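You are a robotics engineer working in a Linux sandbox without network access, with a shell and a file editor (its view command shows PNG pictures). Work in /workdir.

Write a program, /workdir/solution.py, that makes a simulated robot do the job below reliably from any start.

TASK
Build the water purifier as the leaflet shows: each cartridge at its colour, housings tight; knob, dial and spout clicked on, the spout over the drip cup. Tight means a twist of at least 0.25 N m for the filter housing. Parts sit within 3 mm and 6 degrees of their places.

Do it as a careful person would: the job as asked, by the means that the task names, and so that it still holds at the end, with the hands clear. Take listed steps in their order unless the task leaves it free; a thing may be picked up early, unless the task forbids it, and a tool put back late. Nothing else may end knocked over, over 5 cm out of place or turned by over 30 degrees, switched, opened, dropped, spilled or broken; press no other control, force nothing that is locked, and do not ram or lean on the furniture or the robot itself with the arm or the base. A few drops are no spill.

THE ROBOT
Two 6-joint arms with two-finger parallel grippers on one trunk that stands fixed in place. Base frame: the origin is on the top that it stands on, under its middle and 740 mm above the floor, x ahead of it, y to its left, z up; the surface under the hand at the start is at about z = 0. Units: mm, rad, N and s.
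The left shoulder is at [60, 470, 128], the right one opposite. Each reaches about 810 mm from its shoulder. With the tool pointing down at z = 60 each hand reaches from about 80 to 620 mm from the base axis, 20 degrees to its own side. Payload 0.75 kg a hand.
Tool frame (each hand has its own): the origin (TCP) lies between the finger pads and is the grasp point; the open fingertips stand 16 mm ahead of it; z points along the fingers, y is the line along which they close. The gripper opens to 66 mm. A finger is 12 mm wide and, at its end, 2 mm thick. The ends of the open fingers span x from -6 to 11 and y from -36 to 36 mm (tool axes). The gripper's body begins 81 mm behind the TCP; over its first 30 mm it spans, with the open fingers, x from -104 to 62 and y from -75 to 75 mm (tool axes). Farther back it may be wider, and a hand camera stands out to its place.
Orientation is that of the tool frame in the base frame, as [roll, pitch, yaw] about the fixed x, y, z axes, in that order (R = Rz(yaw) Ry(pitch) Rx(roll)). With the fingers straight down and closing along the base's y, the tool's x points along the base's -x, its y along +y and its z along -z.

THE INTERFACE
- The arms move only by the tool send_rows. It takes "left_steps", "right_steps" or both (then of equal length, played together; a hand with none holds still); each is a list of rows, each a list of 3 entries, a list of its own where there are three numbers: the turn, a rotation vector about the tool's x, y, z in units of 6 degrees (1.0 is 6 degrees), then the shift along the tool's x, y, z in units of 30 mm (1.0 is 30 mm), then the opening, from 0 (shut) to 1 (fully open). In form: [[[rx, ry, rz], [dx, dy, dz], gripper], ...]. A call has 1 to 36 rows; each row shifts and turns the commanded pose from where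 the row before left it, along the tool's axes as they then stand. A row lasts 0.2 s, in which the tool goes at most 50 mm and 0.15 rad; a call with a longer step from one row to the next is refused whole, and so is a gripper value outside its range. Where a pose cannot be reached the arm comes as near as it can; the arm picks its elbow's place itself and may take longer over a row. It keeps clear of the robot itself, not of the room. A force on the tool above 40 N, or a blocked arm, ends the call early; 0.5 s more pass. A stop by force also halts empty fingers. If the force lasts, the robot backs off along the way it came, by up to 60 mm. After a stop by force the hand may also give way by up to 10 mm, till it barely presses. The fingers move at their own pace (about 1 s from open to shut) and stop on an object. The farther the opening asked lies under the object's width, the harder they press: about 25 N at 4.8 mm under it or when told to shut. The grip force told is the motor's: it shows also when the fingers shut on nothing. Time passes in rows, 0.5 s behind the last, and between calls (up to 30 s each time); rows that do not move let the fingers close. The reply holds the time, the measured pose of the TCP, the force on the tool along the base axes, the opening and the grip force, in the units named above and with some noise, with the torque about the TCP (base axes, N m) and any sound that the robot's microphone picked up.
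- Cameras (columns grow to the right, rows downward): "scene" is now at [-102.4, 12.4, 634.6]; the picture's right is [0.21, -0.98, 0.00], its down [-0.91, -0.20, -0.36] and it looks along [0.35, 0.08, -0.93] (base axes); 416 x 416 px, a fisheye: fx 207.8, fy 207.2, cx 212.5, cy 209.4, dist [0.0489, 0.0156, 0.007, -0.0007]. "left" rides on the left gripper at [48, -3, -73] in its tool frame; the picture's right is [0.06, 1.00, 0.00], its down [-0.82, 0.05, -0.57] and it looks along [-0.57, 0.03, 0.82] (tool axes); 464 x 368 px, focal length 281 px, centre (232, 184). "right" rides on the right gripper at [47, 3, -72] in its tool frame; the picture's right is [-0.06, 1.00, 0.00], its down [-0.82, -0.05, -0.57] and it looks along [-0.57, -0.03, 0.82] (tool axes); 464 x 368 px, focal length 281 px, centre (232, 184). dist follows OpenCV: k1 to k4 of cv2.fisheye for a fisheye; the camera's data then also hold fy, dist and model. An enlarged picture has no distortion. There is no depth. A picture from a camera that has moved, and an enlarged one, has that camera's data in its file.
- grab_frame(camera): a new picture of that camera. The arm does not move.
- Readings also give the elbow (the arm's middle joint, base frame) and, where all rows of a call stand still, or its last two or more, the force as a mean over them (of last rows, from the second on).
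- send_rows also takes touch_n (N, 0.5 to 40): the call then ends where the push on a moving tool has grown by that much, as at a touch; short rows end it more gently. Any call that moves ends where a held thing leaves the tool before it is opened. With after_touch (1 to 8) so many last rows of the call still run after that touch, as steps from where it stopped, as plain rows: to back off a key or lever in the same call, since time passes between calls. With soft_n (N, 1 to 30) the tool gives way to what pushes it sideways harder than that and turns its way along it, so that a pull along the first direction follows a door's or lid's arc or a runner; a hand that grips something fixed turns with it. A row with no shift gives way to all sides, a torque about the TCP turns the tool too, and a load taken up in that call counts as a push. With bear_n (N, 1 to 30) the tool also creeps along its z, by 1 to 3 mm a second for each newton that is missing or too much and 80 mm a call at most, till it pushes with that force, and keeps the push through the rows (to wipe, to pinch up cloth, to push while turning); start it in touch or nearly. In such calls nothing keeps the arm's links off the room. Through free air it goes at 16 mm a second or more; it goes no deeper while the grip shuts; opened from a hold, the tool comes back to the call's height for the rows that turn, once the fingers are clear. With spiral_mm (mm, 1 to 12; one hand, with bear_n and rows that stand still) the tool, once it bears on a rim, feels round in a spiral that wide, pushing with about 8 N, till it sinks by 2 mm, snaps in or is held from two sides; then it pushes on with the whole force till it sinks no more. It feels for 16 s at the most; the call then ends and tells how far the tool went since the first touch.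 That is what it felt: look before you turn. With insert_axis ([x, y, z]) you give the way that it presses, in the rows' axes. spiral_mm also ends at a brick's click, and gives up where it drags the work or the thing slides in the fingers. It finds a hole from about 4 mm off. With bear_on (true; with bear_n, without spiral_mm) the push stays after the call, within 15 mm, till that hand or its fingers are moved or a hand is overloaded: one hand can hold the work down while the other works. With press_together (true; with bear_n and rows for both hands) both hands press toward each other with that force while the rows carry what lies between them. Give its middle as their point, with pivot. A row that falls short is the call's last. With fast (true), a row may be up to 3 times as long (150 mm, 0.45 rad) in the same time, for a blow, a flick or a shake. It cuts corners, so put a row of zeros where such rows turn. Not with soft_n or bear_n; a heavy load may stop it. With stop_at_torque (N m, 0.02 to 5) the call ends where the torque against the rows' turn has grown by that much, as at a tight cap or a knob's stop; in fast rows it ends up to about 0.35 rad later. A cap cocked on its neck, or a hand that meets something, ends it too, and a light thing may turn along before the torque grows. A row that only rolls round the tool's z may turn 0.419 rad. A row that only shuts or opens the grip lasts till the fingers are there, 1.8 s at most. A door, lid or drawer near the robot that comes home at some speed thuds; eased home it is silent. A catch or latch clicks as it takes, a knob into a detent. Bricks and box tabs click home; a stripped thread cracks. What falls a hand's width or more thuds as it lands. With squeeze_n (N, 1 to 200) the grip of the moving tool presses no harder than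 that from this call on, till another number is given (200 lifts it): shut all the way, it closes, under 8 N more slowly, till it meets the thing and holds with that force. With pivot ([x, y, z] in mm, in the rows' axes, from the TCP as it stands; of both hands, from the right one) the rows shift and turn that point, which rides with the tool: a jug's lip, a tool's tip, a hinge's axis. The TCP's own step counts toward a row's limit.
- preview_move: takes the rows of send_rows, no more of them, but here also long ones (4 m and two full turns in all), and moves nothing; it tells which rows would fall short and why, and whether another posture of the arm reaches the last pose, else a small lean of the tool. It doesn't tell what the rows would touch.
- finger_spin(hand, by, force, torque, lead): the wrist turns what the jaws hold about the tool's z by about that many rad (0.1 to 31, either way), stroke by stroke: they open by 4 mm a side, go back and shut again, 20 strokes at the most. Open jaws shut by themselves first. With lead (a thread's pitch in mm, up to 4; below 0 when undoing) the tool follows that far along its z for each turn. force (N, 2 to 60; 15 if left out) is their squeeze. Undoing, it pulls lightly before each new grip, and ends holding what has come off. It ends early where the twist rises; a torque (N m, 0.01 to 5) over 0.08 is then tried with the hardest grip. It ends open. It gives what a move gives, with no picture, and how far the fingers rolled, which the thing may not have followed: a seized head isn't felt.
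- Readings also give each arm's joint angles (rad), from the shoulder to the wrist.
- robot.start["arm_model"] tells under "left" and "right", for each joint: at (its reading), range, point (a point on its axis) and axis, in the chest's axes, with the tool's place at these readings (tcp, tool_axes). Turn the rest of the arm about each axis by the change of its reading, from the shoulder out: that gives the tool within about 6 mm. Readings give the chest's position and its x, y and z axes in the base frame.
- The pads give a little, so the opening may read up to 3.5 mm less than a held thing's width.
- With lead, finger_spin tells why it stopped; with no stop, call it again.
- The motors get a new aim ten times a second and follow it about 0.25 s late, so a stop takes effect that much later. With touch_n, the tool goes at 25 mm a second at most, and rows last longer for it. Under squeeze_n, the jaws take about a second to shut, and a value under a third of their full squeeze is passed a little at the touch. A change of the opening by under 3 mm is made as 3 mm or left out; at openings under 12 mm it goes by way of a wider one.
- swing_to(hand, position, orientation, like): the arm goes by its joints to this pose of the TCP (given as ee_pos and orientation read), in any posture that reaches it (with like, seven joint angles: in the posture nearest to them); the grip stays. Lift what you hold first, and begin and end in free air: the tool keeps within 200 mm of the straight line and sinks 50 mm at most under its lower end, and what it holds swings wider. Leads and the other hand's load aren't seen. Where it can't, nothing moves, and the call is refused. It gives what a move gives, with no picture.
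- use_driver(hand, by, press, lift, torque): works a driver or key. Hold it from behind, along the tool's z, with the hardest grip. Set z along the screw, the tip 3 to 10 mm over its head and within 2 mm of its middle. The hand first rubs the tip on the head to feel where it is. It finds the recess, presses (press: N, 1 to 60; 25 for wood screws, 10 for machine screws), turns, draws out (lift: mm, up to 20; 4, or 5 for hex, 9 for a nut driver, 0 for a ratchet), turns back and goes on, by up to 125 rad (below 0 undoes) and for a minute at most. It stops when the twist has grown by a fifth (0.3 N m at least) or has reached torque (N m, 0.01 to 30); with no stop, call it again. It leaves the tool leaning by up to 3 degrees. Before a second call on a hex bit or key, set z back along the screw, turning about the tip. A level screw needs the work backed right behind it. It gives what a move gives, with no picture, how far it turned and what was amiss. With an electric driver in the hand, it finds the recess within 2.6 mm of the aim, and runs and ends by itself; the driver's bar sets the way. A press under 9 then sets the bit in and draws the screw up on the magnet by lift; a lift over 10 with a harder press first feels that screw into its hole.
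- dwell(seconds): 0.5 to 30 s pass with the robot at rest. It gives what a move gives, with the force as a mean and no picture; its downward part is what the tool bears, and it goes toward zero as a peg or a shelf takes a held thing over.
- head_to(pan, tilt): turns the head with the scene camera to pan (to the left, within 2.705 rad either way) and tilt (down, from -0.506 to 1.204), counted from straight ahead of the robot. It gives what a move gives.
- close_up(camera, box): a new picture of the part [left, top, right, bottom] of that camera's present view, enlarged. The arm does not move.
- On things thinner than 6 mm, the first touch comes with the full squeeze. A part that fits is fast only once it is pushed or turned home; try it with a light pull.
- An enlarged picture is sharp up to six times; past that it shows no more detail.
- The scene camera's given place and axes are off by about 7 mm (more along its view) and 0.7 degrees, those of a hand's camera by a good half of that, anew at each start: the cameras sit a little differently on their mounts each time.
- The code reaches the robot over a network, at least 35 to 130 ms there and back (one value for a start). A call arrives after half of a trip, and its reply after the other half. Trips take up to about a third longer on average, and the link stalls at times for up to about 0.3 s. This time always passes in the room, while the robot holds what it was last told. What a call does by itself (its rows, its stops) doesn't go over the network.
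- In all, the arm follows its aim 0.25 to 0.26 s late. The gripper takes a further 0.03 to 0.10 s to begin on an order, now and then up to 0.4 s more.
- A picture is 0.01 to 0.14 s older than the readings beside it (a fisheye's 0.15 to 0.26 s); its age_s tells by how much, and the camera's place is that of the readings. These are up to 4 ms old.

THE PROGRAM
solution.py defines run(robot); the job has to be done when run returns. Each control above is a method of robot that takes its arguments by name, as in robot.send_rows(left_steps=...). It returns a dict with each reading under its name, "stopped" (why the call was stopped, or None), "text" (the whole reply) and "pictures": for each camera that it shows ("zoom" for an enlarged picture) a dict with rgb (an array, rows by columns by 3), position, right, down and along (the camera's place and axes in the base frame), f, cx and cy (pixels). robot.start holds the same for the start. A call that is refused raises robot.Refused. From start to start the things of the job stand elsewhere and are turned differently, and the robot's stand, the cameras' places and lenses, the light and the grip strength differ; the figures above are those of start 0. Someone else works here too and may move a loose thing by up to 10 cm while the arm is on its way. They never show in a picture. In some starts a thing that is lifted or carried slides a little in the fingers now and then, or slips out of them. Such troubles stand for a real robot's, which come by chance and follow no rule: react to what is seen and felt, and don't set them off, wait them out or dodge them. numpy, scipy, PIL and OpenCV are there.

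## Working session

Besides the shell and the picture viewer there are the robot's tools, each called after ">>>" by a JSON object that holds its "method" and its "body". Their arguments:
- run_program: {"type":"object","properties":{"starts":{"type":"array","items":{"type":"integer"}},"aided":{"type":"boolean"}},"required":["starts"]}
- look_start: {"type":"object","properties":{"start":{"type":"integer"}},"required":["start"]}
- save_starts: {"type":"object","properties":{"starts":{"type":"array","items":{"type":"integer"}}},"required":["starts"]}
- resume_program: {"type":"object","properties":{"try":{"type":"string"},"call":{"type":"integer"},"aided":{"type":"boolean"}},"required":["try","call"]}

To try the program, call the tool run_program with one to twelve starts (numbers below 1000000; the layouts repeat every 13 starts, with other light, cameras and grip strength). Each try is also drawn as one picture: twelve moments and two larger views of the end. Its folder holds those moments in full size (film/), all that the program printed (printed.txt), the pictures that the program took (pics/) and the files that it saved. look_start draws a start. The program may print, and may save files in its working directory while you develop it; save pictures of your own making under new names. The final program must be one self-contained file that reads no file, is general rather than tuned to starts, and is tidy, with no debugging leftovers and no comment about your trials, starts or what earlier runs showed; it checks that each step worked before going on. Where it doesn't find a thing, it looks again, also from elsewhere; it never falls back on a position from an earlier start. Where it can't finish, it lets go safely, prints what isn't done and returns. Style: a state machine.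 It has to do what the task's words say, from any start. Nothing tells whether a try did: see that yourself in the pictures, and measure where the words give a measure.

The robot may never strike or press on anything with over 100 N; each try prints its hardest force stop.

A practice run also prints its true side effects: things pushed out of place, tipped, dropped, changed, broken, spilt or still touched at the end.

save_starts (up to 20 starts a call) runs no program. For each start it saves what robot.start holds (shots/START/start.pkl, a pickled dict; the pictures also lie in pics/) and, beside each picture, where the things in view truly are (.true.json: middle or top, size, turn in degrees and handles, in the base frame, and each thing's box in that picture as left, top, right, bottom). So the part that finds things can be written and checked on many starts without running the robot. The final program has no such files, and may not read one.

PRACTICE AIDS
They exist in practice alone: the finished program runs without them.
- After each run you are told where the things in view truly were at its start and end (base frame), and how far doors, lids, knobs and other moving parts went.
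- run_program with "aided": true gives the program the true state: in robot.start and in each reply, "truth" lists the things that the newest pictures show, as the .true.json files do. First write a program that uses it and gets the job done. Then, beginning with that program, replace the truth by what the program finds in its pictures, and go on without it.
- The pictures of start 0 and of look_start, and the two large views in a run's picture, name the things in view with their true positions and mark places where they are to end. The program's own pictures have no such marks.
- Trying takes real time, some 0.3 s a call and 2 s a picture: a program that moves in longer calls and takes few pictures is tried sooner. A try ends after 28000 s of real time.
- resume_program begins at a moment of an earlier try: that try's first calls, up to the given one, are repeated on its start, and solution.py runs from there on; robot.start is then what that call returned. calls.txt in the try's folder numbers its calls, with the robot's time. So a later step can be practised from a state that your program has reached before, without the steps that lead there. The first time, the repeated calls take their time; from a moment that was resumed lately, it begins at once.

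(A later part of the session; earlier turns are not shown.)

```bash
cd /workdir/dev; cat d1.py; cat off.py; cat t_spy.py; grep -v 'search' ../runs/051_start6005/printed.txt | tail; grep -v 'search' ../runs/051_start6000/log.txt | head -30 | cut -c1-200; dmesg 2>/dev/null | tail -5
```

```text
from p1 import *
import lib
V='-v' in sys.argv
if not V: lib.say=lambda *a:0
rig=FakeRig(st)
for k in [int(a) for a in sys.argv[1:] if a!='-v']:
    v=layout(k)['scene']; tp,B=true_parts(truth(k)); t0=time.time()
    fb=fit_shape([v],BASE,B,[.002,.002,.03,6,6,.5],8); bench=Bench(rig.arms,level(fb.pose)); sc=Scan(v,bench)
    bench.fixtures+=sc.find_leaflet(); sc.find_base(); t1=time.time(); sc.find_loose_things(); t2=time.time()
    out=[]; fix=bench.base@inverse(B)
    for q in tp: q.pose=fix@q.pose
    for p in bench.parts:
        if p.pose is None: out.append(p.name+' NONE'); continue
        c=[q for q in tp if q.name.rstrip(' 123')==p.name.rstrip(' 123')]; q=min(c,key=lambda q:np.linalg.norm(carry(q.pose,q.kind.shape.centre)-carry(p.pose,p.kind.shape.centre)))
        e=np.linalg.norm(carry(q.pose,q.kind.shape.centre)-carry(p.pose,p.kind.shape.centre)); a=angle_between(q.pose[:3,2],p.pose[:3,2])/DEG if p.kind.shape.round else np.linalg.norm(step_between(q.pose,p.pose)[:3])/DEG
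        s=sc.judge(p.kind.shape,sc.coloured(p.colour),p.pose,bench.solids(p))[0]
        out.append('%d'%(s*100)+('' if e<8 and a<6 else '(%s e%.0f a%.0f)'%(p.name,e,a)))
    L=bench.fixtures[-1]
    print(k,'base%.2f'%fb.found,len(bench.stands),'leaf',carry(L.pose,(-75,0,-157))[:2].round(),round(L.half[1]),' '.join(out),'t %.0f %.0f'%(t1-t0,t2-t1),flush=True)
"""offline replay of saved states and views: from off import *"""
import glob,os,sys,pickle
os.makedirs('/tmp/offw',exist_ok=True); os.chdir('/tmp/offw')
exec(''.join(open(f).read() for f in sorted(glob.glob('/workdir/dev/src/*.py')))+open('/workdir/dev/t_spy.py').read())
LOG=sys.stdout
class _R:
    start={}; Refused=RuntimeError
def state(path):
    return load_state(_R(),path)[0]
def saved_view(path):
    png,f,c,pose,free,truth=pickle.load(open(path,'rb')); rgb=cv2.imdecode(png,1)
    SPY[0].truth=truth
    for t in truth or []:
        if 'base' in t['name']: SPY[0].known['base']=t
    return View(rgb,f,c,pose,np.unpackbits(free)[:rgb.shape[0]*rgb.shape[1]].reshape(rgb.shape[:2]).astype(np.float32))
def after(spath,tag):
    d,n=os.path.dirname(spath),int(os.path.basename(spath)[1:5])
    return [f for f in sorted(glob.glob(d+'/w*_%s.pkl'%tag)) if int(os.path.basename(f)[1:5])>n][0]
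def quiet():
    globals().update(say=lambda *a:0,show=lambda *a:0)
import pickle, time, sys, os, io, traceback
LOG=open('log.txt','w',buffering=1)
TXT=open('texts.txt','w',buffering=1)
SAGF=open('sag.txt','w',buffering=1)
np.set_printoptions(precision=2,suppress=True,linewidth=220)
def say(*a):
    print(*a,file=LOG); print('#',*a,file=TXT)
def note(arm,last,way):
    print(arm.side,arm.jaw,*np.round(np.r_[arm.aim,arm.read_joints,last,way,arm.drift,arm.friction,arm.reads('contact_force')],5),file=SAGF)
class Spy:
    def __init__(s,robot,n=0): s.r=robot; s.n=n; s.start=robot.start; s.Refused=robot.Refused; s.truth=robot.start.get('truth'); s.known={}
    def __getattr__(s,name):
        fn=getattr(s.r,name)
        def call(**kw):
            try: r=fn(**kw)
            except s.Refused as e:
                say('REFUSED',name,e); raise
            s.n+=1
            if r.get('truth'):
                s.truth=r['truth']
                for t in s.truth:
                    if 'base' in t['name']: s.known['base']=t
            short={k:(len(v) if k.endswith('steps') else np.round(v,2).tolist() if isinstance(v,(list,float)) else v) for k,v in kw.items()}
            text=r['text'] if name not in('grab_frame','close_up') else ''
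            keep=[l for l in text.split('\n') if not l.startswith(('left_','right_','chest','head pan','t:'))]
            print(s.n,name,short,r.get('t'),'|'.join(keep),file=TXT)
            if r.get('stopped') or 'heard:' in text or 'out of reach' in text: print('   !',s.n,r.get('stopped'),[l[:150] for l in keep if 'heard' in l or 'out of reach' in l],file=LOG)
            return r
        return call
SPY=[None]
def show(tag,view,items,scale=1.25):
    im=cv2.resize((255*(np.clip(view.rgb,0,255)/255)**.8).astype('u1'),None,fx=scale,fy=scale,interpolation=cv2.INTER_CUBIC)
    for shape,pose in items:
        e=shape.edges(carry(inverse(pose),view.eye)); P=carry(pose,e[:,:3]); u=view.project(P)[0]
        for a,w,ok in zip(u,e[:,9],view.shows(P)):
            if ok: cv2.circle(im,tuple(((a*scale-.5)*8).astype(int).tolist()),5,(255,0,0) if w>.9 else (0,255,0),-1,cv2.LINE_AA,3)
    cv2.imwrite('v%04d_%s.jpg'%(SPY[0].n,tag),im[...,::-1])
    with open('w%04d_%s.pkl'%(SPY[0].n,tag),'wb') as f: pickle.dump((cv2.imencode('.png',view.rgb.clip(0,255).astype('u1'))[1],view.f,view.centre,view.pose,np.packbits(view.free>.5),SPY[0].truth),f)
def show_bench(scan):
    b=scan.bench
    show('bench',scan.view,[(BASE,b.base)]+list(b.stands.items())+[(p.kind.shape,p.pose) for p in b.parts if p.pose is not None and not p.home],1.0)
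    bad=[(p.name,None if p.pose is None else versus(None,p.pose,p,b)) for p in b.parts if not p.home and (p.pose is None or SPY[0].truth and np.linalg.norm(versus(None,p.pose,p,b)[:3])>10)]
    if bad: say('BENCH off',bad)
def _shared():
    d={k:v for k,v in globals().items() if isinstance(v,(Kind,Lathe,SwanNeck,Slab,PurifierBase))}
    d.update({k:globals()[k] for k in 'WHITE PALE GREY BLACK BLUE CLEAR ORANGE WOOD CHROME MIRROR'.split()}); return d
class _P(pickle.Pickler):
    def persistent_id(s,o):
        if isinstance(o,Spy): return 'robot'
        if isinstance(o,View): return 'view'
        if isinstance(o,(Kind,Lathe,SwanNeck,Slab,PurifierBase,tuple)):
            for k,v in s.shared.items():
                if v is o: return k
        if isinstance(o,type) and globals().get(o.__name__) is o and o.__module__==Job.__module__: return o.__name__
class _U(pickle.Unpickler):
    def persistent_load(s,k): return SPY[0] if k=='robot' else None if k=='view' else globals()[k]
def save_state(job,state):
    r=job.rig.reading; job.rig.reading={k:v for k,v in r.items() if k not in('pictures','truth')}
    with open('s%04d_%s.pkl'%(SPY[0].n,state),'wb') as f: p=_P(f); p.shared=_shared(); p.dump((job,state,SPY[0].n))
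    job.rig.reading=r
def upgrade(job):
    if not hasattr(job,'last_survey'): job.last_survey=None
    for a in job.rig.arms:
        if not hasattr(a,'drift'): a.drift,a.friction=np.zeros(6),FRICTION
def load_state(robot,path):
    SPY[0]=Spy(robot); job,state,n=_U(open(path,'rb')).load(); SPY[0].n=n; job.rig.take(robot.start); upgrade(job); return job,state
def true_pose(t):
    c=np.array(t['centre'],float); yaw=t['yaw']*DEG
    if 'swan' in t['name']:
        R=turn(2,yaw-np.pi/2)@turn(1,t['tilt']*DEG); return pose_of(R,c-R@[31,0,62.5])
    if t['tilt']>45:
        R=turn(2,yaw)@turn(1,t['tilt']*DEG); return pose_of(R,c-R[:,2]*t['size'][2]/2)
    return pose_of(turn(2,yaw),[*c[:2],t['foot_top_z'][0]])
def true_name(part): return {'spout':'swan-neck spout'}.get(part.name,part.name.rstrip(' 123'))
def versus(job,pose,part=None,bench=None):
    """own estimate of the middle minus the true one (in the calibrated frame), own tilt, true tilt"""
    part=part or job.part; bench=bench or job.bench
    T=[t for t in SPY[0].truth or [] if t['name']==true_name(part)]
    if not T or 'base' not in SPY[0].known: return np.full(5,np.nan)
    fix=bench.base@inverse(true_pose(SPY[0].known['base']))
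    mine=carry(pose,[31,0,62.5] if part.kind is SWAN_NECK else part.kind.shape.centre)
    t=min(T,key=lambda t:np.linalg.norm(carry(fix,t['centre'])-mine))
    return np.r_[mine-carry(fix,t['centre']),angle_between(pose[:3,2],UP)/DEG,t['tilt']].round(1)
def truth_of(name):
    T=SPY[0].truth or []; b=SPY[0].known.get('base')
    if not b: return ''
    B=inverse(true_pose(b))
    return ' ; '.join('%s z%s tilt %s yaw %d'%(carry(B,t['centre'])[:2].round(),t['foot_top_z'],t['tilt'],t['yaw']-b['yaw']) for t in T if name==t['name'] and np.all(np.abs(carry(B,t['centre'])[:2])<(170,80)))+' base %s %s'%(b['centre'],b['yaw'])
def drive(job,state,until=None):
    state=getattr(job,state); t0=time.time()
    while state:
        name=state.__name__
        if name not in('choose','screw','release'): save_state(job,name)
        if until and until(job,name): return
        if os.path.exists('/workdir/dev/STOP'): return
        say('--',SPY[0].n,name,round(job.rig.reading['t']),'real',round(time.time()-t0))
        part=job.part
        try: state=state()
        except (Trouble,SPY[0].Refused) as e:
            say('TROUBLE',name,e); state=job.recover(e)
        except Exception:
            say('CRASH',traceback.format_exc()); raise
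        if name in('inspect','leave_housing'): say('TRUTH',part.name,truth_of(true_name(part)))
def run(robot):
    SPY[0]=Spy(robot); job=Job(SPY[0]); k=int(os.getcwd().split('start')[-1])
    if k>=4000: globals()["MOST_TRIES"]=14
    if 3000<=k<4000:
        plain=Job.measure_goal
        def off(self):
            plain(self)
            if self.kind is DRIP_GRILLE and self.part.tries<=1: self.bias=shifted(self.bias,2.8*turn(2,k*2.4)[:,0]); say('FORCED',2.8*turn(2,k*2.4)[:,0])
        Job.measure_goal=off
        plain_release=Job.release
        def release(self):
            if self.kind is DRIP_GRILLE and self.part.tries<=1 and self.entry: self.bias=shifted(self.bias,-2.8*turn(2,k*2.4)[:,0])
            return plain_release(self)
        Job.release=release
    if 4000<=k<6000:
        rnd=np.random.default_rng(k); plain_bring=Job.bring; plain_send=Arm.send; dropped=set(); armed=[False]
        def bring(self):
            armed[0]=self.part.name not in dropped and (k<5000 or rnd.random()<.4); dropped.add(self.part.name)
            try: return plain_bring(self)
            finally: armed[0]=False
        def send(self,rows,**kw):
            if not armed[0] or len(rows)<8: return plain_send(self,rows,**kw)
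            armed[0]=False; n=rnd.integers(1,len(rows)-5); jaw=min((self.opening+5)/66,1)
            plain_send(self,rows[:n]+[[a,b,jaw] for a,b,_ in rows[n:n+3]]); plain_send(self,[[[0,0,0],[0,0,0],0.]]); say('FORCED DROP at',self.pose[:3,3]); self.rest()
            return 'the held thing left the tool'
        Job.bring,Arm.send=bring,send
    if 6000<=k<7000:
        plain_bring=Job.bring; plain_plan=Job.plan; stage={}
        def plan(self):
            n=self.part.name
            if self.kind.shape.round and stage.get(n,0) in(0,2):
                if stage.get(n,0)==2:
                    for lean,roll,d in((0,0,150),(.6,1,200),(.5,-2,170)):
                        if self.aim_camera(self.arm,self.part.pose[:3,3],lean,roll,d): self.sight(self.part.pose,8,[0],.02)
                if stage.get(n,0)==0 or k<6500: self.part.pose=self.part.pose@flipped(self.kind.shape)
                else: self.part.fallen=True
                stage[n]=stage.get(n,0)+1; say('PRETEND',n,stage[n])
            return plain_plan(self)
        def bring(self):
            if stage.get(self.part.name)==1 and self.move.goal[2,2]>.9:
                stage[self.part.name]=2; self.move=self.bench.plan_rest(self.part,self.arm,self.grip)
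            return plain_bring(self)
        Job.plan,Job.bring=plan,bring
    if 1000<=k<5000 or 6000<=k<7000:
        drive(job,'orient',lambda job,name:name=='choose')
        for p in job.bench.parts[:13 if k<2000 else 9]:
            p.done=True
            if p.kind in(BOWL,DRIP_CUP): job.bench.fixtures.insert(0,cylinder(29,0,144 if p.kind is BOWL else 51,(job.bench.base@p.seat)[:2,3]))
        return drive(job,'choose')
    drive(job,'orient')
-- 0 orient 0 real 0
base [278.32  12.91  -3.89] -169.60562606682538 0.8944072801438057 1.0000000000013733
head base 0.89 1.00 [-0.53  0.47 -0.06 -1.54  0.18 -1.44]
-- 15 calibrate 11 real 121
left True 1 [-1.   -0.05 -0.02  0.56 -0.24 -5.58] [-0.17 -0.05  0.38 -1.19  1.19 -2.81] [272.53  14.32] -169.54055470187973
left True 2 [-0.51  0.37 -0.13  0.65 -0.78 -5.03] [-0.51 -0.27  0.24 -1.03  0.81 -2.71] [272.13  11.96] -169.45921188983428
left True 3 [-0.49  0.54 -0.24  0.44 -0.66 -4.86] [-0.37 -0.24  0.33 -1.04  1.   -2.77] [272.26  12.32] -169.45891341733284
left True 4 [-0.74  0.63 -0.31  0.46 -0.67 -5.23] [-0.3  -0.23  0.36 -1.03  1.08 -2.8 ] [272.98  12.6 ] -169.54870834455315
left True 5 [-0.51  0.72 -0.32  0.46 -0.84 -4.89] [-0.28 -0.19  0.39 -1.06  1.12 -2.83] [272.36  11.78] -169.47780750571528
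left True 6 [-0.53  0.83 -0.38  0.48 -0.85 -4.93] [-0.28 -0.17  0.38 -1.07  1.12 -2.84] [272.46  11.66] -169.4890014244936
right True 1 [-1.21  0.26  0.15  2.35 -1.08  0.35] [-0.31 -0.04  0.48  1.54  2.63  0.51] [270.23  10.88] -169.6620994195242
right True 2 [-1.18  0.18  0.09  2.86 -0.33  0.11] [ 0.05 -0.63  0.66  1.89  3.03  0.9 ] [269.25  10.37] -169.76356107300185
right True 3 [-1.2   0.23 -0.17  3.23 -0.23 -0.03] [ 0.32 -0.26  0.78  1.62  3.3   0.81] [269.13  10.62] -169.7846739221413
right True 4 [-1.25  0.26 -0.34  3.19  0.02 -0.08] [ 0.34 -0.33  0.8   1.64  3.33  0.93] [269.12  10.37] -169.7751442620553
right True 5 [-1.12  0.19 -0.38  3.03  0.07  0.19] [ 0.31 -0.33  0.79  1.64  3.3   0.95] [268.96  10.42] -169.80339282781844
misses [0.65 0.41 1.08 1.34 1.36 1.76 1.97 1.52 0.94 0.8  1.21 2.14 1.09 1.31]
head base 0.90 1.00 [-0.18  0.03  0.02 -0.   -0.05 -0.  ]
-- 49 choose 112 real 0
-- 49 survey 112 real 0
head base 0.90 1.00 [-0.19  0.01  0.01  0.02 -0.04 -0.01]
-- 57 plan 112 real 17
PRETEND month dial 1
PLAN month dial right merit -0.29 (array([210., 193.]), np.float64(90.0)) leans 43 47 from [ 201.1  -403.94   13.93] truth [ -2.3   3.9  -0.1 180.    0. ]
-- 57 approach 112 real 31
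-- 59 locate 163 real 38
   seek 0.81 0.81 0.81 0.81 0.80 0.80 0.81 0.40 0.81 0.50
sight month dial found 0.81/0.81 vis 1.00 [-0.19 -0.68  0.04  1.23 -3.45 -3.15] truth [ -1.    0.4  -3.2 179.3   0. ]
-- 61 grasp 163 real 39
grasp err 0.5 opening 38.8 force 33.0 shift [-0.94 -1.23 -0.25]
-- 65 lift 170 real 43
```

```bash
cd /workdir/dev; cat src/80_job.py
```

```text
# ----------------------------------------------------------------- the job

MOST_STARTS, MOST_TRIES = 10, 30  # a try is a plan or a setback with one part
THREAD = 2 * np.pi * BOWL.drop / PITCH  # how far a housing turns till it meets its ring
TWIST = 0.55  # N m at the wrist, which leaves the housing's share well over what is asked
# The pushes for a click: downward, and away from the shoulder to free what friction holds.
CLICK_PUSHES = (8, 0), (16, 0), (22, 0), (26, 0), (29, 0), (31, 4), (31, -4), (34, 3), (34, -3), (35, 0)
PROBES = [far * turn(2, angle * DEG)[:, 0] for far, first in ((1, 0), (1.8, 30))
          for angle in first + np.array([0, 120, 240, 300, 60, 180])] + [np.zeros(3)]
SEARCH_SPOTS = ((280, 80), (480, 100), (450, 340), (260, 300), (330, 520), (120, 220))
HEAD_POSES = ((0.0, 1.0), (0.35, 0.85), (-0.35, 1.15))
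# The hands' views of the base for the calibration: lean, roll, distance and place along the base.
CALIBRATION_VIEWS = ((0.2, 0, 260, 0), (0.1, 1.3, 210, -50), (0.1, -1.3, 210, 50), (-0.55, 2.6, 220, 0),
                     (-0.55, -2.6, 220, 0), (0.45, 0, 240, 0), (-0.2, 0, 260, 0))


class Job:
    """The state machine. Each state is a method that returns the next state."""

    def __init__(self, robot):
        self.rig = Rig(robot)
        self.head = HeadCamera(self.rig)
        self.calibration = self.bench = None
        self.last_survey = None  # the head's picture from before a part went missing
        self.part = self.move = self.stroke = None
        self.grip = None  # the held part's pose in the tool's frame
        self.bias = np.eye(4)  # from where the base is to where the working hand finds it
        self.false_starts = 0

    @property
    def arm(self):
        return self.move.arm

    @property
    def kind(self):
        return self.part.kind

    @property
    def goal(self):
        return self.bias @ self.move.goal

    @property
    def entry(self):
        return self.bench.entry(self.part, self.move.goal)

    # moving about

    def other(self, arm):
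        return self.rig.arms[arm is self.rig.arms[0]]

    def obstacles(self, arm):
        solids = self.other(arm).solids()
        if self.grip is None:
            return solids + (self.bench.solids() if self.bench else [])
        if arm is not self.arm:
            solids += [solid.placed(self.arm.pose @ self.grip) for solid in self.kind.shape.solids]
        return solids + self.bench.solids(self.part)

    def go(self, arm, pose):
        """Takes a hand, with what it holds, to a pose through free air."""
        if not arm.aim_known:
            arm.rest()
        points = hand_points(arm.opening)
        if self.grip is not None and arm is self.arm:
            points = np.vstack([points, carry(self.grip, surface_points(self.kind.shape))])
        arm.travel(plan_path(arm, arm.solve(pose)[0], points, self.obstacles(arm)))

    def park(self, but=None):
        """Takes the hands out of each other's way and out of the head camera's view."""
        for arm in self.rig.arms:
            rest = pose_of(tool_axes(0, 0), arm.told_shoulder + (230, -30 * arm.sign, 170))
            if arm is not but and np.linalg.norm(step_between(arm.pose, rest)[3:]) > 40:
                self.go(arm, rest)

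    def viewpoints(self, arm, target, axes, distances):
        """Of the tool poses that point the camera at a target, those that the arm can take with room to spare."""
        ahead = carry(arm.mount, unit(np.array([0, -0.2, 1])) * distances[:, None])
        poses = pose_of(axes, target - (axes @ ahead[..., None])[..., 0])
        poses = poses[arm.solve(poses)[1] > 0.05]
        return poses[arm_clearance(arm, arm.solve(poses)[0], hand_points(FULL_OPENING), self.obstacles(arm), 60) > 55]

    def aim_camera(self, arm, target, lean, roll, distance):
        """Points a hand's camera at a target, about as asked. Returns whether the arm can do that."""
        bearing = np.arctan2(*(target - arm.shoulder)[1::-1])
        rolled, farther, pitch = grid((1, 0.8), (0, 50, -30), 0.15 * np.arange(5)).T
        axes = turn(2, bearing) @ turn(1, -pitch) @ tool_axes(roll * rolled, lean)
        poses = self.viewpoints(arm, target, axes, distance + farther)
        if len(poses):
            self.go(arm, poses[0])
        return len(poses) > 0

    def tool_for(self, goal):
        """The tool's pose that has the held part at a goal."""
        if not self.kind.shape.round:
            return goal @ inverse(self.grip)
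        axes = self.move.put[:3, :3]
        axes = swing(axes @ self.grip[:3, 2], goal[:3, 2]) @ axes
        return pose_of(axes, goal[:3, 3] - axes @ self.grip[:3, 3])

    def over_goal(self, height):
        return shifted(self.tool_for(self.goal), UP * height)

    def centre(self, height):
        """Brings the held part's foot to so far over its goal, and well onto the goal's axis."""
        self.arm.glide(self.over_goal(height), 30, touch_n=20)
        error = self.arm.settle(self.over_goal(height), 0.6, self.grip[:3, 3], upright=0.25)
        say('centred %.1f' % error, self.held_miss())  #dev

    def descend(self, height):
        """Lowers the held part till its foot is so far over its goal. Returns how much is left of the way."""
        for _ in range(2):
            self.arm.follow(self.arm.line(self.over_goal(height), 22), free=False, touch_n=20)
            self.check_hold()
            say('down to %.0f' % height, self.held_miss(), self.arm.reads('contact_force'))  #dev
            if self.held_miss()[2] - height < 1.5 or self.arm.reads("contact_force")[2] > 8:
                break
        return self.held_miss()[2] - height

    def feel_down(self, height, pitch):
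        """Lowers the held part; where it stands on something, lifts it and tries a pitch or two to the sides."""
        bias = self.bias
        for probe in PROBES:
            left = self.descend(height)
            if left < 3.5:
                return
            self.bias = shifted(bias, pitch * probe)
            self.centre(height + left + 4)
        raise Trouble(f"the {self.part.name} does not go on")

    def push_to_click(self):
        arm, start = self.arm, self.arm.pose[2, 3]
        if not self.clicked():
            arm.press([out * arm.outward - down * UP for down, out in CLICK_PUSHES],
                      lambda: self.clicked() or arm.pose[2, 3] < start - 28)

    def swivel_path(self):
        """Joints that turn the held spout about its foot to its goal, the way round that is clear of the housings;
        None if the arm cannot go that way."""
        arm, held = self.arm, self.arm.pose @ self.grip
        angle = (heading(inverse(self.move.goal) @ held) + np.pi / 2) % (2 * np.pi) - np.pi / 2
        axes = self.move.goal[:3, :3] @ turn(2, np.linspace(angle, 0, int(abs(angle) / 0.06) + 3))
        path, room = arm.solve(pose_of(axes, held[:3, 3]) @ inverse(self.grip))
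        gap = arm_clearance(arm, path, hand_points(arm.opening), self.obstacles(arm))
        say('swivel', round(angle / DEG), 'room %.2f gap %.1f step %.2f' % (room.min(), gap.min(), np.abs(np.diff(path, axis=0)).max()))  #dev
        able = room.min() > -0.1 and gap.min() > 4 and np.abs(np.diff([arm.joints, *path], axis=0)).max() < 0.3
        return path if able else None

    def along_stroke(self, angles, turned):
        """Joints at angles of the screwing stroke, for a housing that has been turned on so far."""
        steps = np.asarray(angles) / SPIN_STEP
        before = np.clip(steps.astype(int), 0, len(self.stroke.tools) - 2)
        sunk = -UP * np.minimum(np.broadcast_to(turned, steps.shape), THREAD)[:, None] * PITCH / (2 * np.pi)
        a, b = (self.arm.solve(shifted(self.stroke.tools[before + i], sunk))[0] for i in (0, 1))
        return a + (b - a) * (steps - before)[:, None]

    # looking and feeling

    def holds(self):
        return -4 < self.arm.opening - self.kind.width < 2.5

    def holds_by_edges(self):
        """Whether only the fingers' edges have the spout's tube. After some tries, less will do."""
        return self.kind is SWAN_NECK and self.arm.opening < (8.8 if len(self.part.tried) < 4 else 7.5)

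    def check_hold(self):
        if not self.holds():
            raise Trouble(f"the {self.part.name} is not in the fingers")

    def clicked(self):
        return [sound for sound in self.rig.sounds if sound in ("snap", "pop")][-1:] == ["snap"]

    def is_on_stub(self, pose):
        return np.linalg.norm((self.bench.base @ self.part.seat - pose)[:3, 3]) < 12

    def held_miss(self):
        """How far the held part's foot is from its goal."""
        return (self.arm.pose @ self.grip)[:3, 3] - self.goal[:3, 3]

    def lay_out(self, view):
        """Starts the picture of the table afresh."""
        self.bench = Bench(self.rig.arms, self.calibration.base)
        scan = Scan(view, self.bench)
        scan.find_base()
        self.bench.fixtures += scan.find_leaflet()
        scan.find_loose_things()

    def close_look(self, pose):
        return self.arm.close_look(carry(pose, self.kind.shape.centre), self.kind.shape.size)

    def side_look(self):
        """The free hand's picture of the held part, as nearly along the fingers' line as it can be had."""
        arm, shape, held = self.other(self.arm), self.kind.shape, self.arm.pose @ self.grip
        target, marks = carry(held, shape.centre * 0.8), carry(held, surface_points(shape)[::3])
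        bearings, leans, distances = grid(np.arange(0, 360, 12) * DEG, (0.2, 0.45, 0.7, 0.95), (240, 310, 400, 520)).T
        poses = self.viewpoints(arm, target, tool_axes(bearings, leans), distances)
        if not len(poses):
            return []
        blockers = self.bench.solids(self.part) + self.arm.solids()

        def merit(pose):
            eye = carry(pose, arm.mount[:3, 3])
            hidden = np.any([solid.hides(marks, eye, 2.0) for solid in blockers], 0)
            across = abs(unit(eye - target) @ self.arm.pose[:3, 1])
            return (1 - np.average(hidden, weights=np.exp(-marks[:, 2] / 60))) * (0.3 + across) - np.linalg.norm(
                eye - target) / 1500

        self.go(arm, max(poses, key=merit))
        views = arm.close_look(target, 1.2 * shape.size)
        self.park(but=self.arm)
        for view in views:
            for points in self.arm.outline():
                view.cover(points, view.f / 70)
        base = self.bias @ self.bench.base
        seen = self.fit_base(views[0], base, [0.003, 0.003, 0.005, 2, 2, 1])
        if seen is not None:
            views[-1].pose = base @ inverse(seen) @ views[-1].pose
        return views[-1:]

    def fit_base(self, view, base, spread):
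        """The pose of the base in a picture of the part's seat, or None."""
        seat = pose_of(place=self.part.seat[:3, 3])
        blockers = [solid for part in self.bench.parts if part.home for solid in part.solids]
        blockers += [solid.placed(self.arm.pose @ self.grip) for solid in self.kind.shape.blinds]
        fit = fit_shape([view], About(BASE, seat[:3, 3]), base @ seat, spread, 3.5, blockers)
        say('base found %.2f vis %.2f' % (fit.found, fit.visible), step_between(base @ seat, fit.pose) / [DEG, DEG, DEG, 1, 1, 1], 'sd', np.sqrt(np.diag(np.linalg.inv(fit.information + np.diag([1e5, 1e5, 4e4, .7, .7, 2]))))[3:]); show('base', view, [(About(BASE, seat[:3, 3]), fit.pose)])  #dev
        return fit.pose @ inverse(seat) if fit.found > 0.4 and fit.visible > 0.02 else None

    def sight(self, pose, doubt, heights, tilt, expected=False, views=None):
        """Fits the part within so many mm of a pose, near one of the heights over it, and tilted by about so much."""
        shape, views = self.kind.shape, views or self.close_look(pose)
        spun = shape.round and (abs(pose[2, 2]) > 0.9 or tilt > 0.1)
        turns, axes = ([0.0], pose[:3, :3]) if spun else (span(0.15, 0.03 + tilt / 3), np.eye(3))
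        tilts, shifts = span(2 * tilt, 0.07), span(doubt, 1.5 + 5 * tilt)
        about = pose_of(place=carry(pose, shape.centre))
        leans = nudged(about, np.pad(grid(tilts, tilts, turns) @ axes.T, ((0, 0), (0, 3)))) @ inverse(about) @ pose
        guesses = shifted(leans[:, None], grid(shifts, shifts, heights)).astype(np.float32).reshape(-1, 4, 4)
        spread = [tilt, tilt, max(tilt, 0.03), min(doubt / 2, 4), min(doubt / 2, 4), 2 if len(heights) > 1 else 0.5]
        fit = seek_shape(views, shape, guesses, spread, self.bench.solids(self.part), likely=[pose] * expected)
        say('sight', self.part.name, 'found %.2f/%.2f vis %.2f' % (fit.found, fit.outline, fit.visible), step_between(pose, fit.pose) / [DEG, DEG, DEG, 1, 1, 1], 'truth', versus(self, fit.pose)); show('sight', views[-1], [(shape, fit.pose)])  #dev
        return fit

    def sight_upright_spout(self):
        """Seen edge-on, the spout tells little of how far off it is; the base or the block under it tells more."""
        pose, seat, on_stub = self.part.pose, self.part.seat, self.is_on_stub(self.part.pose)
        shape, support = (BASE, self.bench.base) if on_stub else (PEG_BLOCK, self.bench.stands.get(PEG_BLOCK))
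        if support is None:
            return self.sight(pose, 9, [0], 0.006)
        guesses = nudged(support, grid([0], [0], span(0.04, 0.02), span(8, 1.5), span(8, 1.5), [0]))
        blockers = [solid for part in self.bench.parts if part.pose is not None for solid in part.solids]
        fit = seek_shape([self.arm.look()], shape, guesses, [0.003, 0.003, 0.02, 3, 3, 0.7], blockers)
        sure = fit.found > 0.75 and fit.visible > 0.04 if on_stub else fit.found > 0.9 and fit.visible > 0.2
        upon = inverse(support) @ pose
        say('support', on_stub, '%.2f %.2f' % (fit.found, fit.visible), step_between(support, fit.pose)[3:])  #dev
        if on_stub:
            upon = pose_of(turn(2, heading(upon)), seat[:3, 3] + 3 * UP) @ SPOUT_LOOSE
            return self.sight((fit.pose if sure else support) @ upon, 2 if sure else 3, [0], 0.006, expected=True)
        if not sure:
            return self.sight(pose, 9, [0], 0.006)
        peg = SPOUT_ON_PEG[:3, 3] * (-np.sign(upon[0, 3]), 1, 1)
        upon = pose_of(turn(2, heading(upon)) @ SPOUT_ON_PEG[:3, :3], peg)
        return self.sight(fit.pose @ upon, 2.5, [0], 0.006, expected=True)

    def sight_fallen(self):
        """Fits a part that may lie anyhow. It is taken to rest on a level top unless it clearly leans."""
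        part, shape, views = self.part, self.kind.shape, self.close_look(self.part.pose)
        poses, part.rivals = [part.pose, *part.rivals], ()

        def merit(fit):
            return (0.7 * fit.outline + 0.3 * fit.found) * min(fit.visible / 0.3, 1) ** 0.5

        level = max((self.sight(pose, 12, span(2, 2), 0.012, views=views)
                     for pose in distinct(shape, [settled(self.bench, shape, pose) for pose in poses])), key=merit)
        fits = [self.sight(pose, 12, span(6, 3), 0.11, True, views) for pose in poses]
        if max(map(merit, [level, *fits])) < 0.55 + 0.25 * (shape is RING) and shape.round:
< truncated lines 275-489 >
...rs = np.array([self.over_goal(max(self.entry + HOVER, LIFT) + spare * share) for share in (1, 0.5, 0)])
        self.go(self.arm, overs[np.argmax(np.r_[self.arm.solve(overs[:2])[1] > 0, True])])
        return self.align

    def align(self):
        self.check_hold()
        if self.entry:
            self.measure_goal()
        if self.measure_grip():
            raise Trouble(f"the {self.part.name} has slid in the fingers")
        if not self.entry:
            return self.set_down
        return self.hook_ring if self.kind is SEAL else self.insert

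    def swivel(self):
        """Turns the spout on its stub till it is over the cup, looks how it is held and corrects for that."""
        for look in (True, False):
            path = self.swivel_path()
            stopped = "out of reach" if path is None else self.arm.follow(path, free=False)
            if stopped:
                raise Trouble(f"the {self.part.name} does not swivel: {stopped}")
            self.check_hold()
            if self.holds_by_edges():
                return self.release
            if look:
                self.bias = pose_of(place=(self.arm.pose @ self.grip - self.move.goal)[:3, 3] * (1, 1, 0))
                self.measure_grip()
        return self.click

    def set_down(self):
        self.arm.glide(self.over_goal(8), 40, touch_n=25)
        self.descend(-1.5)
        return self.release

    def hook_ring(self):
        """Dips the ring's free side over the head, draws it against the head and lowers the held side."""
        arm, tool = self.arm, self.tool_for(self.goal)
        side = unit((carry(tool, PINCH) - self.goal[:3, 3]) * (1, 1, 0))

        def at(height, beyond, tilt=HOOK_TILTS[0]):
            return shifted(tool @ self.grip @ hooked(inverse(self.grip), tilt), UP * height - side * beyond)

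        arm.glide(at(28, 4), 30)
        arm.settle(at(28, 4), 1.0, self.grip[:3, 3], upright=0.4)
        dip = arm.solve(at(19, 4))[0]
        corners = [arm.joints, dip, dip, arm.pushing(at(19, 0), 2 * side),
                   arm.pushing(at(SEAL.drop, 0, HOOK_TILTS[1]), 2 * side - 1.5 * UP)]
        arm.follow(np.concatenate([np.linspace(a, b, 6)[1:] for a, b in zip(corners, corners[1:])]), free=False)
        overshoot = self.held_miss() @ side
        say('hook', overshoot, self.held_miss(), arm.reads('contact_force'), 'side', side)  #dev
        arm.ease()
        self.check_hold()
        if overshoot > 4:
            raise Trouble(f"the {self.part.name} has not caught on its head")
        return self.release

    def insert(self):
        """Lowers the part onto its place, and feels for the way where it stands on something."""
        kind = self.kind
        pressed = kind is SWAN_NECK and self.move.final
        lowest = 4 if pressed else 1.5 if kind.clicks else kind.drop - 1.5
        entered = max(self.entry - 7, lowest)
        self.centre(self.entry + 4)
        if kind is DRIP_GRILLE:  # the fingertips meet the cup's rim about where the grille would
            self.descend(lowest)
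            return self.release
        self.feel_down(entered, 4.5 if kind is BOWL else 1.5)
        if entered > lowest + 30:
            self.centre(lowest + 9)
        if kind is BOWL or kind.clicks:
            if entered > lowest and self.descend(lowest) > 10:
                raise Trouble(f"the {self.part.name} jams on its way down")
        elif entered > lowest:
            self.feel_down(lowest, 1.5)
        return self.click if pressed else self.release

    def click(self):
        """Pushes the spout home. If the fingers slide instead, it is left on its stub for a new grip."""
        self.push_to_click()
        if not self.clicked():
            self.measure_grip()
            if np.linalg.norm(self.held_miss() * (1, 1, 0.5)) > 6:
                raise Trouble(f"the {self.part.name} has not clicked on")
        return self.release

    def release(self):
        self.arm.set_jaw(spread_for(self.kind, letting_go=True))
        self.part.pose, self.grip = self.arm.pose @ self.grip, None
        self.arm.glide(backed(self.arm.pose), 60)
        return self.inspect

    def inspect(self):
        """Looks whether the part has stayed where it was put. A housing is proved by screwing it on."""
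        part, final = self.part, self.move.final
        if not (final and self.kind is BOWL):
            if self.kind is SWAN_NECK:
                loose = shifted(self.goal, 3 * UP * final) @ SPOUT_LOOSE
                fit = self.sight(self.goal if self.clicked() else loose, 3, [0], 0.006, expected=True)
            else:
                heights = np.arange(-4, min(self.entry, 16) + 5, 2)
                fit = self.sight(self.goal, 6, heights, 0.11 if self.kind in (SEAL, DRIP_GRILLE) else 0.02, expected=True)
            part.pose, miss = fit.pose, step_between(self.goal, fit.pose)
            if fit.outline < 0.4 and not (self.kind.clicks and self.clicked()):
                part.lose(self.goal)
                raise Trouble(f"the {part.name} has not stayed where it was put")
            if not final:
                return self.survey
            if self.kind.clicks:
                amiss = not self.clicked() or self.kind is SWAN_NECK and fit.outline > 0.65 and abs(miss[2]) > 6 * DEG
            else:
                amiss = np.linalg.norm(miss[3:]) > 4 or np.linalg.norm(miss[:2]) > 5 * DEG
            wedged = self.kind.straddle and np.linalg.norm(miss[3:5]) < 4 and fit.pose[2, 2] > (0.95 if self.kind is SEAL else 0.88)
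            if amiss and wedged and self.move.tamps < 3:
                return self.tamp
            if amiss:
                raise Trouble(f"the {part.name} does not sit right")
        part.pose = shifted(self.bench.base @ part.seat, UP * BOWL.drop * (self.kind is BOWL))
        part.home, part.done, part.turned = True, self.kind is not BOWL, 0.0
        return self.choose

    def tamp(self):
        """Pushes a part home with both fingertips: a dial till it clicks, a ring or a grille that is cocked."""
        arm, part, kind = self.arm, self.part, self.kind
        bearings, leans = grid(np.arange(0, 360, 10) * DEG, span(48, 8) * DEG).T
        axes, corners = tool_axes(bearings, leans), PINCH + 5.2 * np.sign(leans)[:, None] * X_AXIS
        top = np.r_[carry(part.pose, kind.shape.centre)[:2], self.goal[2, 3] + kind.shape.height + 1]
        tools = pose_of(axes, top - (axes @ corners[..., None])[..., 0])
        quality = stance_quality(arm, tools, 28, kind.straddle, self.bench.solids(part))
        quality -= np.abs(leans) + Rotation.from_matrix(axes @ arm.pose[:3, :3].T).magnitude()
        quality += np.abs(axes[:, :2, 1] @ part.pose[:2, 2]) * (25 if kind is DRIP_GRILLE else 5)
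        self.move.tamps += 1
        if quality.max() == -np.inf:
            raise Trouble(f"the {part.name} does not sit right")
        down = tools[quality.argmax()]
        arm.set_jaw(kind.straddle)
        self.go(arm, shifted(down, 28 * UP))
        arm.settle(shifted(down, 20 * UP), 0.8, upright=0.3)
        arm.follow(arm.line(down, 20), free=False, touch_n=20)
        say('tamp', arm.pose[:3, 3] - down[:3, 3], arm.opening)  #dev
        if kind.clicks:
            self.push_to_click()
        elif kind is SEAL:
            arm.press([-4 * UP, -7 * UP, -7 * UP])
        else:  # the high side is pressed down, and drawn off the cup's rim
            ways = turn(2, np.array([0, 0, 50, -50, 0]) * DEG) @ unit(part.pose[:3, 2] * (1, 1, 0))
            arm.press([-3 * UP] + [2.5 * way + 3.5 * (way @ arm.outward) * arm.outward - 4 * UP for way in ways])
        arm.glide(shifted(down, 14 * UP), 40)
        arm.glide(backed(down), 60)
        return self.inspect

    # states: screwing a housing tight

    def seize(self):
        """Brings a hand round the top of a housing that stands on its thread."""
        arm, stroke = self.bench.plan_stroke(self.part)
        say('stroke', arm.side, len(stroke.tools), stroke.tools[0, :3, 3], angle_between(stroke.tools[0, :3, 2], -UP) / DEG, 'door', stroke.door, angle_between(stroke.outside[:3, 2], -UP) / DEG, arm.solve(stroke.outside)[1])  #dev
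        self.park(but=arm)
        arm.set_jaw(FULL_OPENING)
        self.go(arm, stroke.outside)
        self.move, self.stroke = Move(arm, stroke.outside, stroke.outside, 0.0), stroke
        inside = arm.forward(self.along_stroke([stroke.door], self.part.turned)[0])
        arm.settle(stroke.outside, 2, upright=0.5, tries=5)
        arm.glide(inside, 25, touch_n=20)
        if arm.pose[2, 3] - inside[2, 3] > 9:
            raise Trouble(f"the fingers have not got round the {self.part.name}")
        arm.settle(inside, 1.5, tries=4)
        self.swing(stroke.door, 0)
        return self.screw

    def swing(self, start, end):
        """Takes the open fingers round the housing, from one angle of the stroke to another."""
        if abs(end - start) > 0.05:
            angles = np.linspace(start, end, int(abs(end - start) / SPIN_STEP) + 2)
            self.arm.follow(self.along_stroke(angles, self.part.turned))

    def back_out(self):
        """Takes the open hand off the housing."""
        stroke, angles = self.stroke, np.arange(len(self.stroke.tools)) * SPIN_STEP
        gaps = np.abs(self.along_stroke(angles, self.part.turned) - self.arm.joints).max(1)
        self.swing(angles[gaps.argmin()], stroke.door)
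        self.stroke = None
        self.arm.glide(stroke.outside, 60)

    def screw(self):
        """One stroke of the wrist; slowly where the end of the thread is near."""
        arm, part = self.arm, self.part
        arm.set_jaw(0)
        if arm.opening < FILTER.width + 5:
            part.lose(part.pose)
        self.check_hold()
        sweep, pace = (len(self.stroke.tools) - 1) * SPIN_STEP, 0.03
        if part.turned < THREAD - 1.9:
            sweep, pace = min(sweep, THREAD - 1.5 - part.turned), 0.14
        angles = np.linspace(0, sweep, int(sweep / pace) + 2)[1:]
        before = arm.pose
        stopped = arm.follow(self.along_stroke(angles, part.turned + angles), free=False, stop_at_torque=0.15)
        tight = stopped and self.twist()
        swept = (np.arctan2(*before[1::-1, 1]) - np.arctan2(*arm.pose[1::-1, 1]) + 0.3) % (2 * np.pi) - 0.3
        part.turned += swept
        say('screw', stopped, 'turned %.2f' % part.turned, arm.reads('moment'), arm.opening)  #dev
        arm.set_jaw(FULL_OPENING if tight else LOOSE)
        if stopped:
            arm.rest()
        if tight:
            return self.leave_housing
        if part.turned > 2 * THREAD:
            part.home = False
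            raise Trouble(f"the {part.name} does not take the thread")
        self.swing(swept, 0)
        return self.screw

    def twist(self):
        """Turns on in small steps. Returns whether the housing holds against the twist."""
        for step in range(8):
            about = -UP @ self.arm.pose[:3, :3] * 0.02 / (6 * DEG)
            self.arm.send([[about.tolist(), [0, 0, 0], 0.0]] + [[[0, 0, 0], [0, 0, 0], 0.0]] * 3)
            twist = self.arm.reads("moment")[2]
            say('twist', self.arm.reads('moment'), self.arm.joints[5])  #dev
            if twist > TWIST or step > 1 and twist < 0.3:
                break
        return twist > TWIST

    def leave_housing(self):
        part = self.part
        if part.turned < THREAD - 1.2:
            raise Trouble(f"the {part.name} binds before the end of its thread")
        part.pose, part.done = self.bench.base @ part.seat, True
        self.back_out()
        return self.choose

    # states: when something has gone wrong

    def recover(self, trouble):
        """The state to go on with after a trouble."""
        print(f"setback: {trouble}")
        if self.part is None:
            self.false_starts += 1
            return self.orient if self.false_starts < MOST_STARTS else self.give_up
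        self.part.tries += 1
        if self.part.tries > MOST_TRIES:
            return self.give_up
        return self.withdraw if self.grip is not None and self.holds() else self.retreat

    def rise_clear(self):
        """Lifts the held part off whatever it is on."""
        entry = self.bench.entry(self.part, self.arm.pose @ self.grip)
        self.arm.rest()
        if entry:
            self.arm.glide(shifted(self.arm.pose, UP * (entry + HOVER)), 30)

    def withdraw(self):
        """Lifts the part off and tries again, now and then with a new grip. If it does not come off, it is let go."""
        with suppress(Trouble):
            self.rise_clear()
        if self.bench.entry(self.part, self.arm.pose @ self.grip):
            return self.retreat
        self.check_hold()
        self.measure_grip()
        if self.part.tries % 3 == 0 and self.kind is not SWAN_NECK:
            self.move = self.bench.plan_rest(self.part, self.arm, self.grip)
        return self.bring

    def retreat(self):
        """Opens the empty hand and takes it back."""
        missed = self.grip is not None and bool(self.part.tried)
        if self.grip is not None and not missed:
            self.part.lose(self.arm.pose @ self.grip)
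        self.grip = None
        if self.move is None:
            return self.choose
        arm = self.arm
        arm.set_jaw(max(arm.opening, FULL_OPENING if self.stroke else spread_for(self.kind, letting_go=True)))
        arm.rest()
        ways = np.array([backed(arm.pose), backed(arm.pose, 40), shifted(arm.pose, 45 * UP)])
        able = arm.solve(ways)[1] > -0.05
        with suppress(Trouble):
            if self.stroke:
                self.back_out()
            elif able.any() and arm.pose[2, 3] < 180:
                arm.glide(ways[able.argmax()], 40)
        if missed:
            return self.review
        self.move = self.stroke = None
        return self.choose

    def give_up(self):
        """Sets down what is held and takes the hands away."""
        try:
            if self.grip is not None and self.holds():
                self.rise_clear()
                self.move = self.bench.plan_rest(self.part, self.arm, self.grip)
                self.go(self.arm, self.over_goal(max(self.entry + HOVER, LIFT)))
                self.set_down()
        except (Trouble, self.rig.robot.Refused) as trouble:
            print(f"setback: {trouble}")
        with suppress(Trouble, self.rig.robot.Refused):
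            self.retreat()
        return self.finish

    def finish(self):
        """Takes the hands clear and tells what is left."""
        with suppress(Trouble, self.rig.robot.Refused):
            self.park()
        left = [part.name for part in (self.bench.parts if self.bench else leaflet_steps()) if not part.done]
        print("not done: " + ", ".join(left) if left else "the purifier is built")


def run(robot):
    job = Job(robot)
    state = job.orient
    while state:
        try:
            state = state()
        except (Trouble, robot.Refused) as trouble:
            state = job.recover(trouble)
```

```bash
cd /workdir/dev; sed -n 272,492p src/80_job.py
```

```text
                     for pose in distinct(shape, [settled(self.bench, shape, pose) for pose in poses])), key=merit)
        fits = [self.sight(pose, 12, span(6, 3), 0.11, True, views) for pose in poses]
        if max(map(merit, [level, *fits])) < 0.55 + 0.25 * (shape is RING) and shape.round:
            fits.append(self.sight(part.pose, 15, span(12, 6), 0.25, views=views))
        leaning = max(fits, key=merit)
        say('fallen: level %.2f leaning %.2f' % (merit(level), merit(leaning)), versus(self, level.pose), versus(self, leaning.pose))  #dev
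        return level if merit(level) > merit(leaning) - 0.1 else leaning

    def find_close_by(self):
        """Finds the loose part about where it is thought to be. Returns by what step that has changed."""
        part = self.part
        if self.kind is SWAN_NECK and self.bench.entry(part, part.pose):
            fit = self.sight_upright_spout()
        elif part.losses or part.tried:
            fit = self.sight_fallen()
        else:
            fit = self.sight(part.pose, 12, span(6, 2), 0.006 if part.pose[2, 2] > 0.999 else 0.02)
        if fit.outline < 0.5:
            part.lose(part.pose)
            raise Trouble(f"the {part.name} is not where it was")
        step, part.pose = step_between(part.pose, fit.pose), fit.pose
        return step

    def measure_grip(self):
        """Finds how the part sits in the fingers. Returns whether it has slid far."""
        tool, pinch = self.arm.pose, pose_of(place=carry(inverse(self.grip), PINCH))
        views = (self.side_look() if self.kind.long else []) + self.close_look(tool @ self.grip)
        shape = About(self.kind.shape, pinch[:3, 3])
        slides = span(min(self.kind.shape.height / 2 + 4, 24), 1.5)
        guesses = tool @ nudged(self.grip @ pinch, grid([0], span(0.4, 0.04), [0], slides, [0], slides))
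        sway = 0.05 if self.kind.wall else 0.015
        fit = seek_shape(views, shape, guesses, [sway, 0.04, sway, 2, 0.7, 2], self.bench.solids(self.part),
                         tool[:3, :3], [tool @ self.grip @ pinch])
        slide = step_between(self.grip @ pinch, inverse(tool) @ fit.pose)
        say('grip %.2f/%.2f vis %.2f' % (fit.found, fit.outline, fit.visible), slide / [DEG, DEG, DEG, 1, 1, 1], 'opening', self.arm.opening, 'truth', versus(self, fit.pose @ inverse(pinch)), 'before', versus(self, tool @ self.grip)); show('grip', views[-1], [(shape, fit.pose)]); self.kind.long and show('side', views[0], [(shape, fit.pose)])  #dev
        if fit.outline < 0.45:
            return False
        self.grip = inverse(tool) @ fit.pose @ inverse(pinch)
        return np.linalg.norm(slide[:3]) > 0.15 or np.linalg.norm(slide[3:]) > 7

    def measure_goal(self):
        """Finds the base by the hand that holds the part over it, or else checks it by the head."""
        base = self.bench.base
        seen = self.fit_base(self.arm.look(), base, [0.003, 0.003, 0.005, 1.2, 1.2, 0.7])
        if seen is not None:
            self.bias = seen @ inverse(base)
            return
        Scan(self.head.look(), self.bench).find_base()
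        if self.bench.base is not base:
            self.move.goal = self.bench.base @ inverse(base) @ self.move.goal
            raise Trouble("the base has been shifted")

    # states: getting ready

    def orient(self):
        """Finds the base and what stands around it."""
        self.park()
        self.head.turn_to(*HEAD_POSES[self.false_starts % len(HEAD_POSES)])
        view = self.head.look()
        fit = find_base(view)
        say('base', fit.pose[:3, 3], heading(fit.pose) / DEG, fit.found, fit.visible)  #dev
        if fit.found < 0.5:
            raise Trouble("the base is not to be seen")
        self.calibration = Calibration(self.rig.arms, self.head, view, fit)
        self.lay_out(view)
        return self.calibrate

    def calibrate(self):
        """Lets each hand look at its fingers, and at the base from several sides."""
        calibration = self.calibration
        for arm in self.rig.arms:
            fingers_seen, seen = calibration.see_fingers(arm), 0
            calibration.solve()
            for lean, roll, distance, along in CALIBRATION_VIEWS:
                if self.aim_camera(arm, carry(calibration.base, (along, 0, DECK)), lean, roll, distance):
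                    fingers_seen = fingers_seen or calibration.see_fingers(arm)
                    seen += calibration.see_base(arm, (0.16, 0.08, 0.05)[min(seen, 2)])
                    say(arm.side, fingers_seen, seen, arm.offsets * 100, step_between(arm.told_mount, arm.mount) * [100, 100, 100, 1, 1, 1], calibration.base[:2, 3], heading(calibration.base) / DEG)  #dev
            self.park()
            if seen < 4 - bool(self.false_starts) or not fingers_seen:
                raise Trouble(f"the {arm.side} hand has not seen enough to be calibrated")
        say('misses', np.linalg.norm(calibration.misses(calibration.state)[39:].reshape(-1, 6), axis=1))  #dev
        self.lay_out(self.head.look())
        if self.bench.base is not calibration.base:
            raise Trouble("the base has been shifted during the calibration")
        return self.choose

    # states: fetching a part

    def choose(self):
        """Goes on to the leaflet's next step."""
        self.part = next((part for part in self.bench.parts if not part.done), None)
        if self.part is None:
            return self.finish
        return self.seize if self.part.home else self.survey

    def survey(self):
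        """Looks over the table, where things may have been moved."""
        self.park()
        view = self.head.look()
        scan = Scan(view, self.bench, self.last_survey if self.part.losses else None)
        scan.find_base()
        scan.find_loose_things()
        show_bench(scan)  #dev
        if self.part.losses:
            return self.search if self.part.pose is None else self.visit
        self.last_survey = view
        return self.plan if self.bench.supply(self.part) else self.search

    def search(self):
        """Looks for a missing part with the hands' cameras, first where it was lost."""
        part = self.part
        looks = [(arm, pose[:2, 3], roll, 240) for pose in part.losses[-1:] for arm in self.rig.arms for roll in (1, -1)]
        looks += [(arm, (x, y * arm.sign), 0, 340) for arm in self.rig.arms for x, y in SEARCH_SPOTS]
        for arm, spot, roll, distance in looks:
            self.park(but=arm)
            if self.aim_camera(arm, np.r_[spot, 0], -0.35, roll, distance):
                Scan(arm.look(), self.bench).find_part(part)
                if part.pose is not None:
                    return self.visit
        if not self.bench.supply(part):
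            raise Trouble(f"the {part.name} is not to be seen")
        return self.plan

    def visit(self):
        """Brings a hand's camera to a part that has fallen."""
        middle = carry(self.part.pose, self.kind.shape.centre)
        arms = sorted(self.rig.arms, key=lambda arm: np.linalg.norm(arm.shoulder - middle))
        for arm in arms[::-1] if len(self.part.losses) % 4 == 3 else arms:
            self.park(but=arm)
            if self.aim_camera(arm, middle, 0.0, 0.0, 130 + self.kind.shape.size):
                self.move = Move(arm, arm.pose, arm.pose, 0.0)
                return self.review
        return self.plan

    def review(self):
        """Looks how a part lies after a fall or a failed grasp; on a seat it may be where it belongs."""
        self.find_close_by()
        part = self.part
        for twin in self.bench.twins(part) * (not self.kind.clicks):
            seat = self.bench.base @ twin.seat
            if part.pose[2, 2] > 0.95 and np.linalg.norm((part.pose - seat)[:3, 3] * (1, 1, 0.4)) < 7:
                twin.swap(part)
                self.part, self.bias, twin.losses = twin, np.eye(4), ()
                self.move = Move(self.arm, self.arm.pose, self.arm.pose, 0.0, seat, True)
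                return self.inspect
        return self.plan

    def plan(self):
        self.part.tries += 1
        if self.part.tries > MOST_TRIES:
            return self.give_up
        self.move = self.bench.plan(self.part)
        if self.move is None:
            if self.part.pose is not None:  # it may have been mistaken
                self.part.lose(self.part.pose)
            raise Trouble(f"no hand can bring the {self.part.name} to its place")
        if self.last_survey:
            self.last_survey.cover(carry(self.part.pose, surface_points(self.kind.shape)), 4)
        say('PLAN', self.part.name, self.arm.side, 'merit %.2f' % self.move.merit, 'seat' if self.move.final else (self.move.goal[:2, 3], heading(self.move.goal) / DEG), 'leans %.0f %.0f' % (angle_between(self.move.take[:3, 2], -UP) / DEG, angle_between(self.move.put[:3, 2], -UP) / DEG), 'from', self.part.pose[:3, 3], 'truth', versus(self, self.part.pose))  #dev
        return self.approach

    def approach(self):
        self.park(but=self.arm)
        self.arm.set_jaw(spread_for(self.kind))
        self.go(self.arm, backed(self.move.take))
        return self.locate

    def locate(self):
        """Looks at the part from close by."""
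        part, move = self.part, self.move
        grasp = inverse(part.pose) @ move.take
        step = self.find_close_by()
        move.take = part.pose @ grasp
        quality = self.bench.quality(self.arm, part, part.pose, move.take[None])[0]
        if np.linalg.norm(step[3:]) > 14 or np.linalg.norm(step[:3]) > 0.12 or quality < min(move.merit, 0) - 1:
            return self.plan
        return self.grasp

    def grasp(self):
        """Takes the part; a ring that has slipped before is taken deeper."""
        arm, self.rig.sounds = self.arm, []
        take = backed(self.move.take, -0.8 * min(len(self.part.tried), 2) * (self.kind is SEAL))
        self.part.tried += (take,)
        arm.glide(backed(take, 38))
        arm.settle(backed(take, 38), 2.5)
        arm.glide(take, 25, touch_n=25)
        error = arm.settle(take, 1.0)
        miss = step_between(np.eye(4), inverse(arm.pose) @ take) * (0, 1, 0, 1, 0, 1)
        self.grip = nudged(np.eye(4), miss) @ inverse(take) @ self.part.pose
        arm.set_jaw(0)
        say('grasp err %.1f' % error, 'opening', arm.opening, 'force', arm.reads('finger_force'), 'shift', step_between(self.part.pose, arm.pose @ self.grip)[3:])  #dev
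        self.check_hold()
        return self.retreat if self.holds_by_edges() else self.lift

    def lift(self):
        entry, held = self.bench.entry(self.part, self.part.pose), self.arm.pose @ self.grip
        if entry and self.kind is SWAN_NECK:
            held = straightened(held)
            self.arm.glide(held @ inverse(self.grip), 15)
            if self.move.final and self.is_on_stub(held) and self.swivel_path() is not None:
                return self.swivel
        self.arm.glide(shifted(held @ inverse(self.grip), UP * max(entry + HOVER, LIFT)), 40)
        self.check_hold()
        if not self.kind.long:
            self.measure_grip()
        return self.bring

    # states: putting it on

    def bring(self):
        """Carries the part over its goal, or over a free spot if the grip will not do for the goal."""
        self.part.losses = self.part.leads = self.part.tried = ()
        if not self.bench.adapt(self.move, self.part, self.grip):
            self.move = self.bench.plan_rest(self.part, self.arm, self.grip)
        self.bias = np.eye(4)
        spare = min(self.kind.shape.height / 4, 25)  # a tall part may hang lower than it did
        overs = np.array([self.over_goal(max(self.entry + HOVER, LIFT) + spare * share) for share in (1, 0.5, 0)])
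        self.go(self.arm, overs[np.argmax(np.r_[self.arm.solve(overs[:2])[1] > 0, True])])
        return self.align
```

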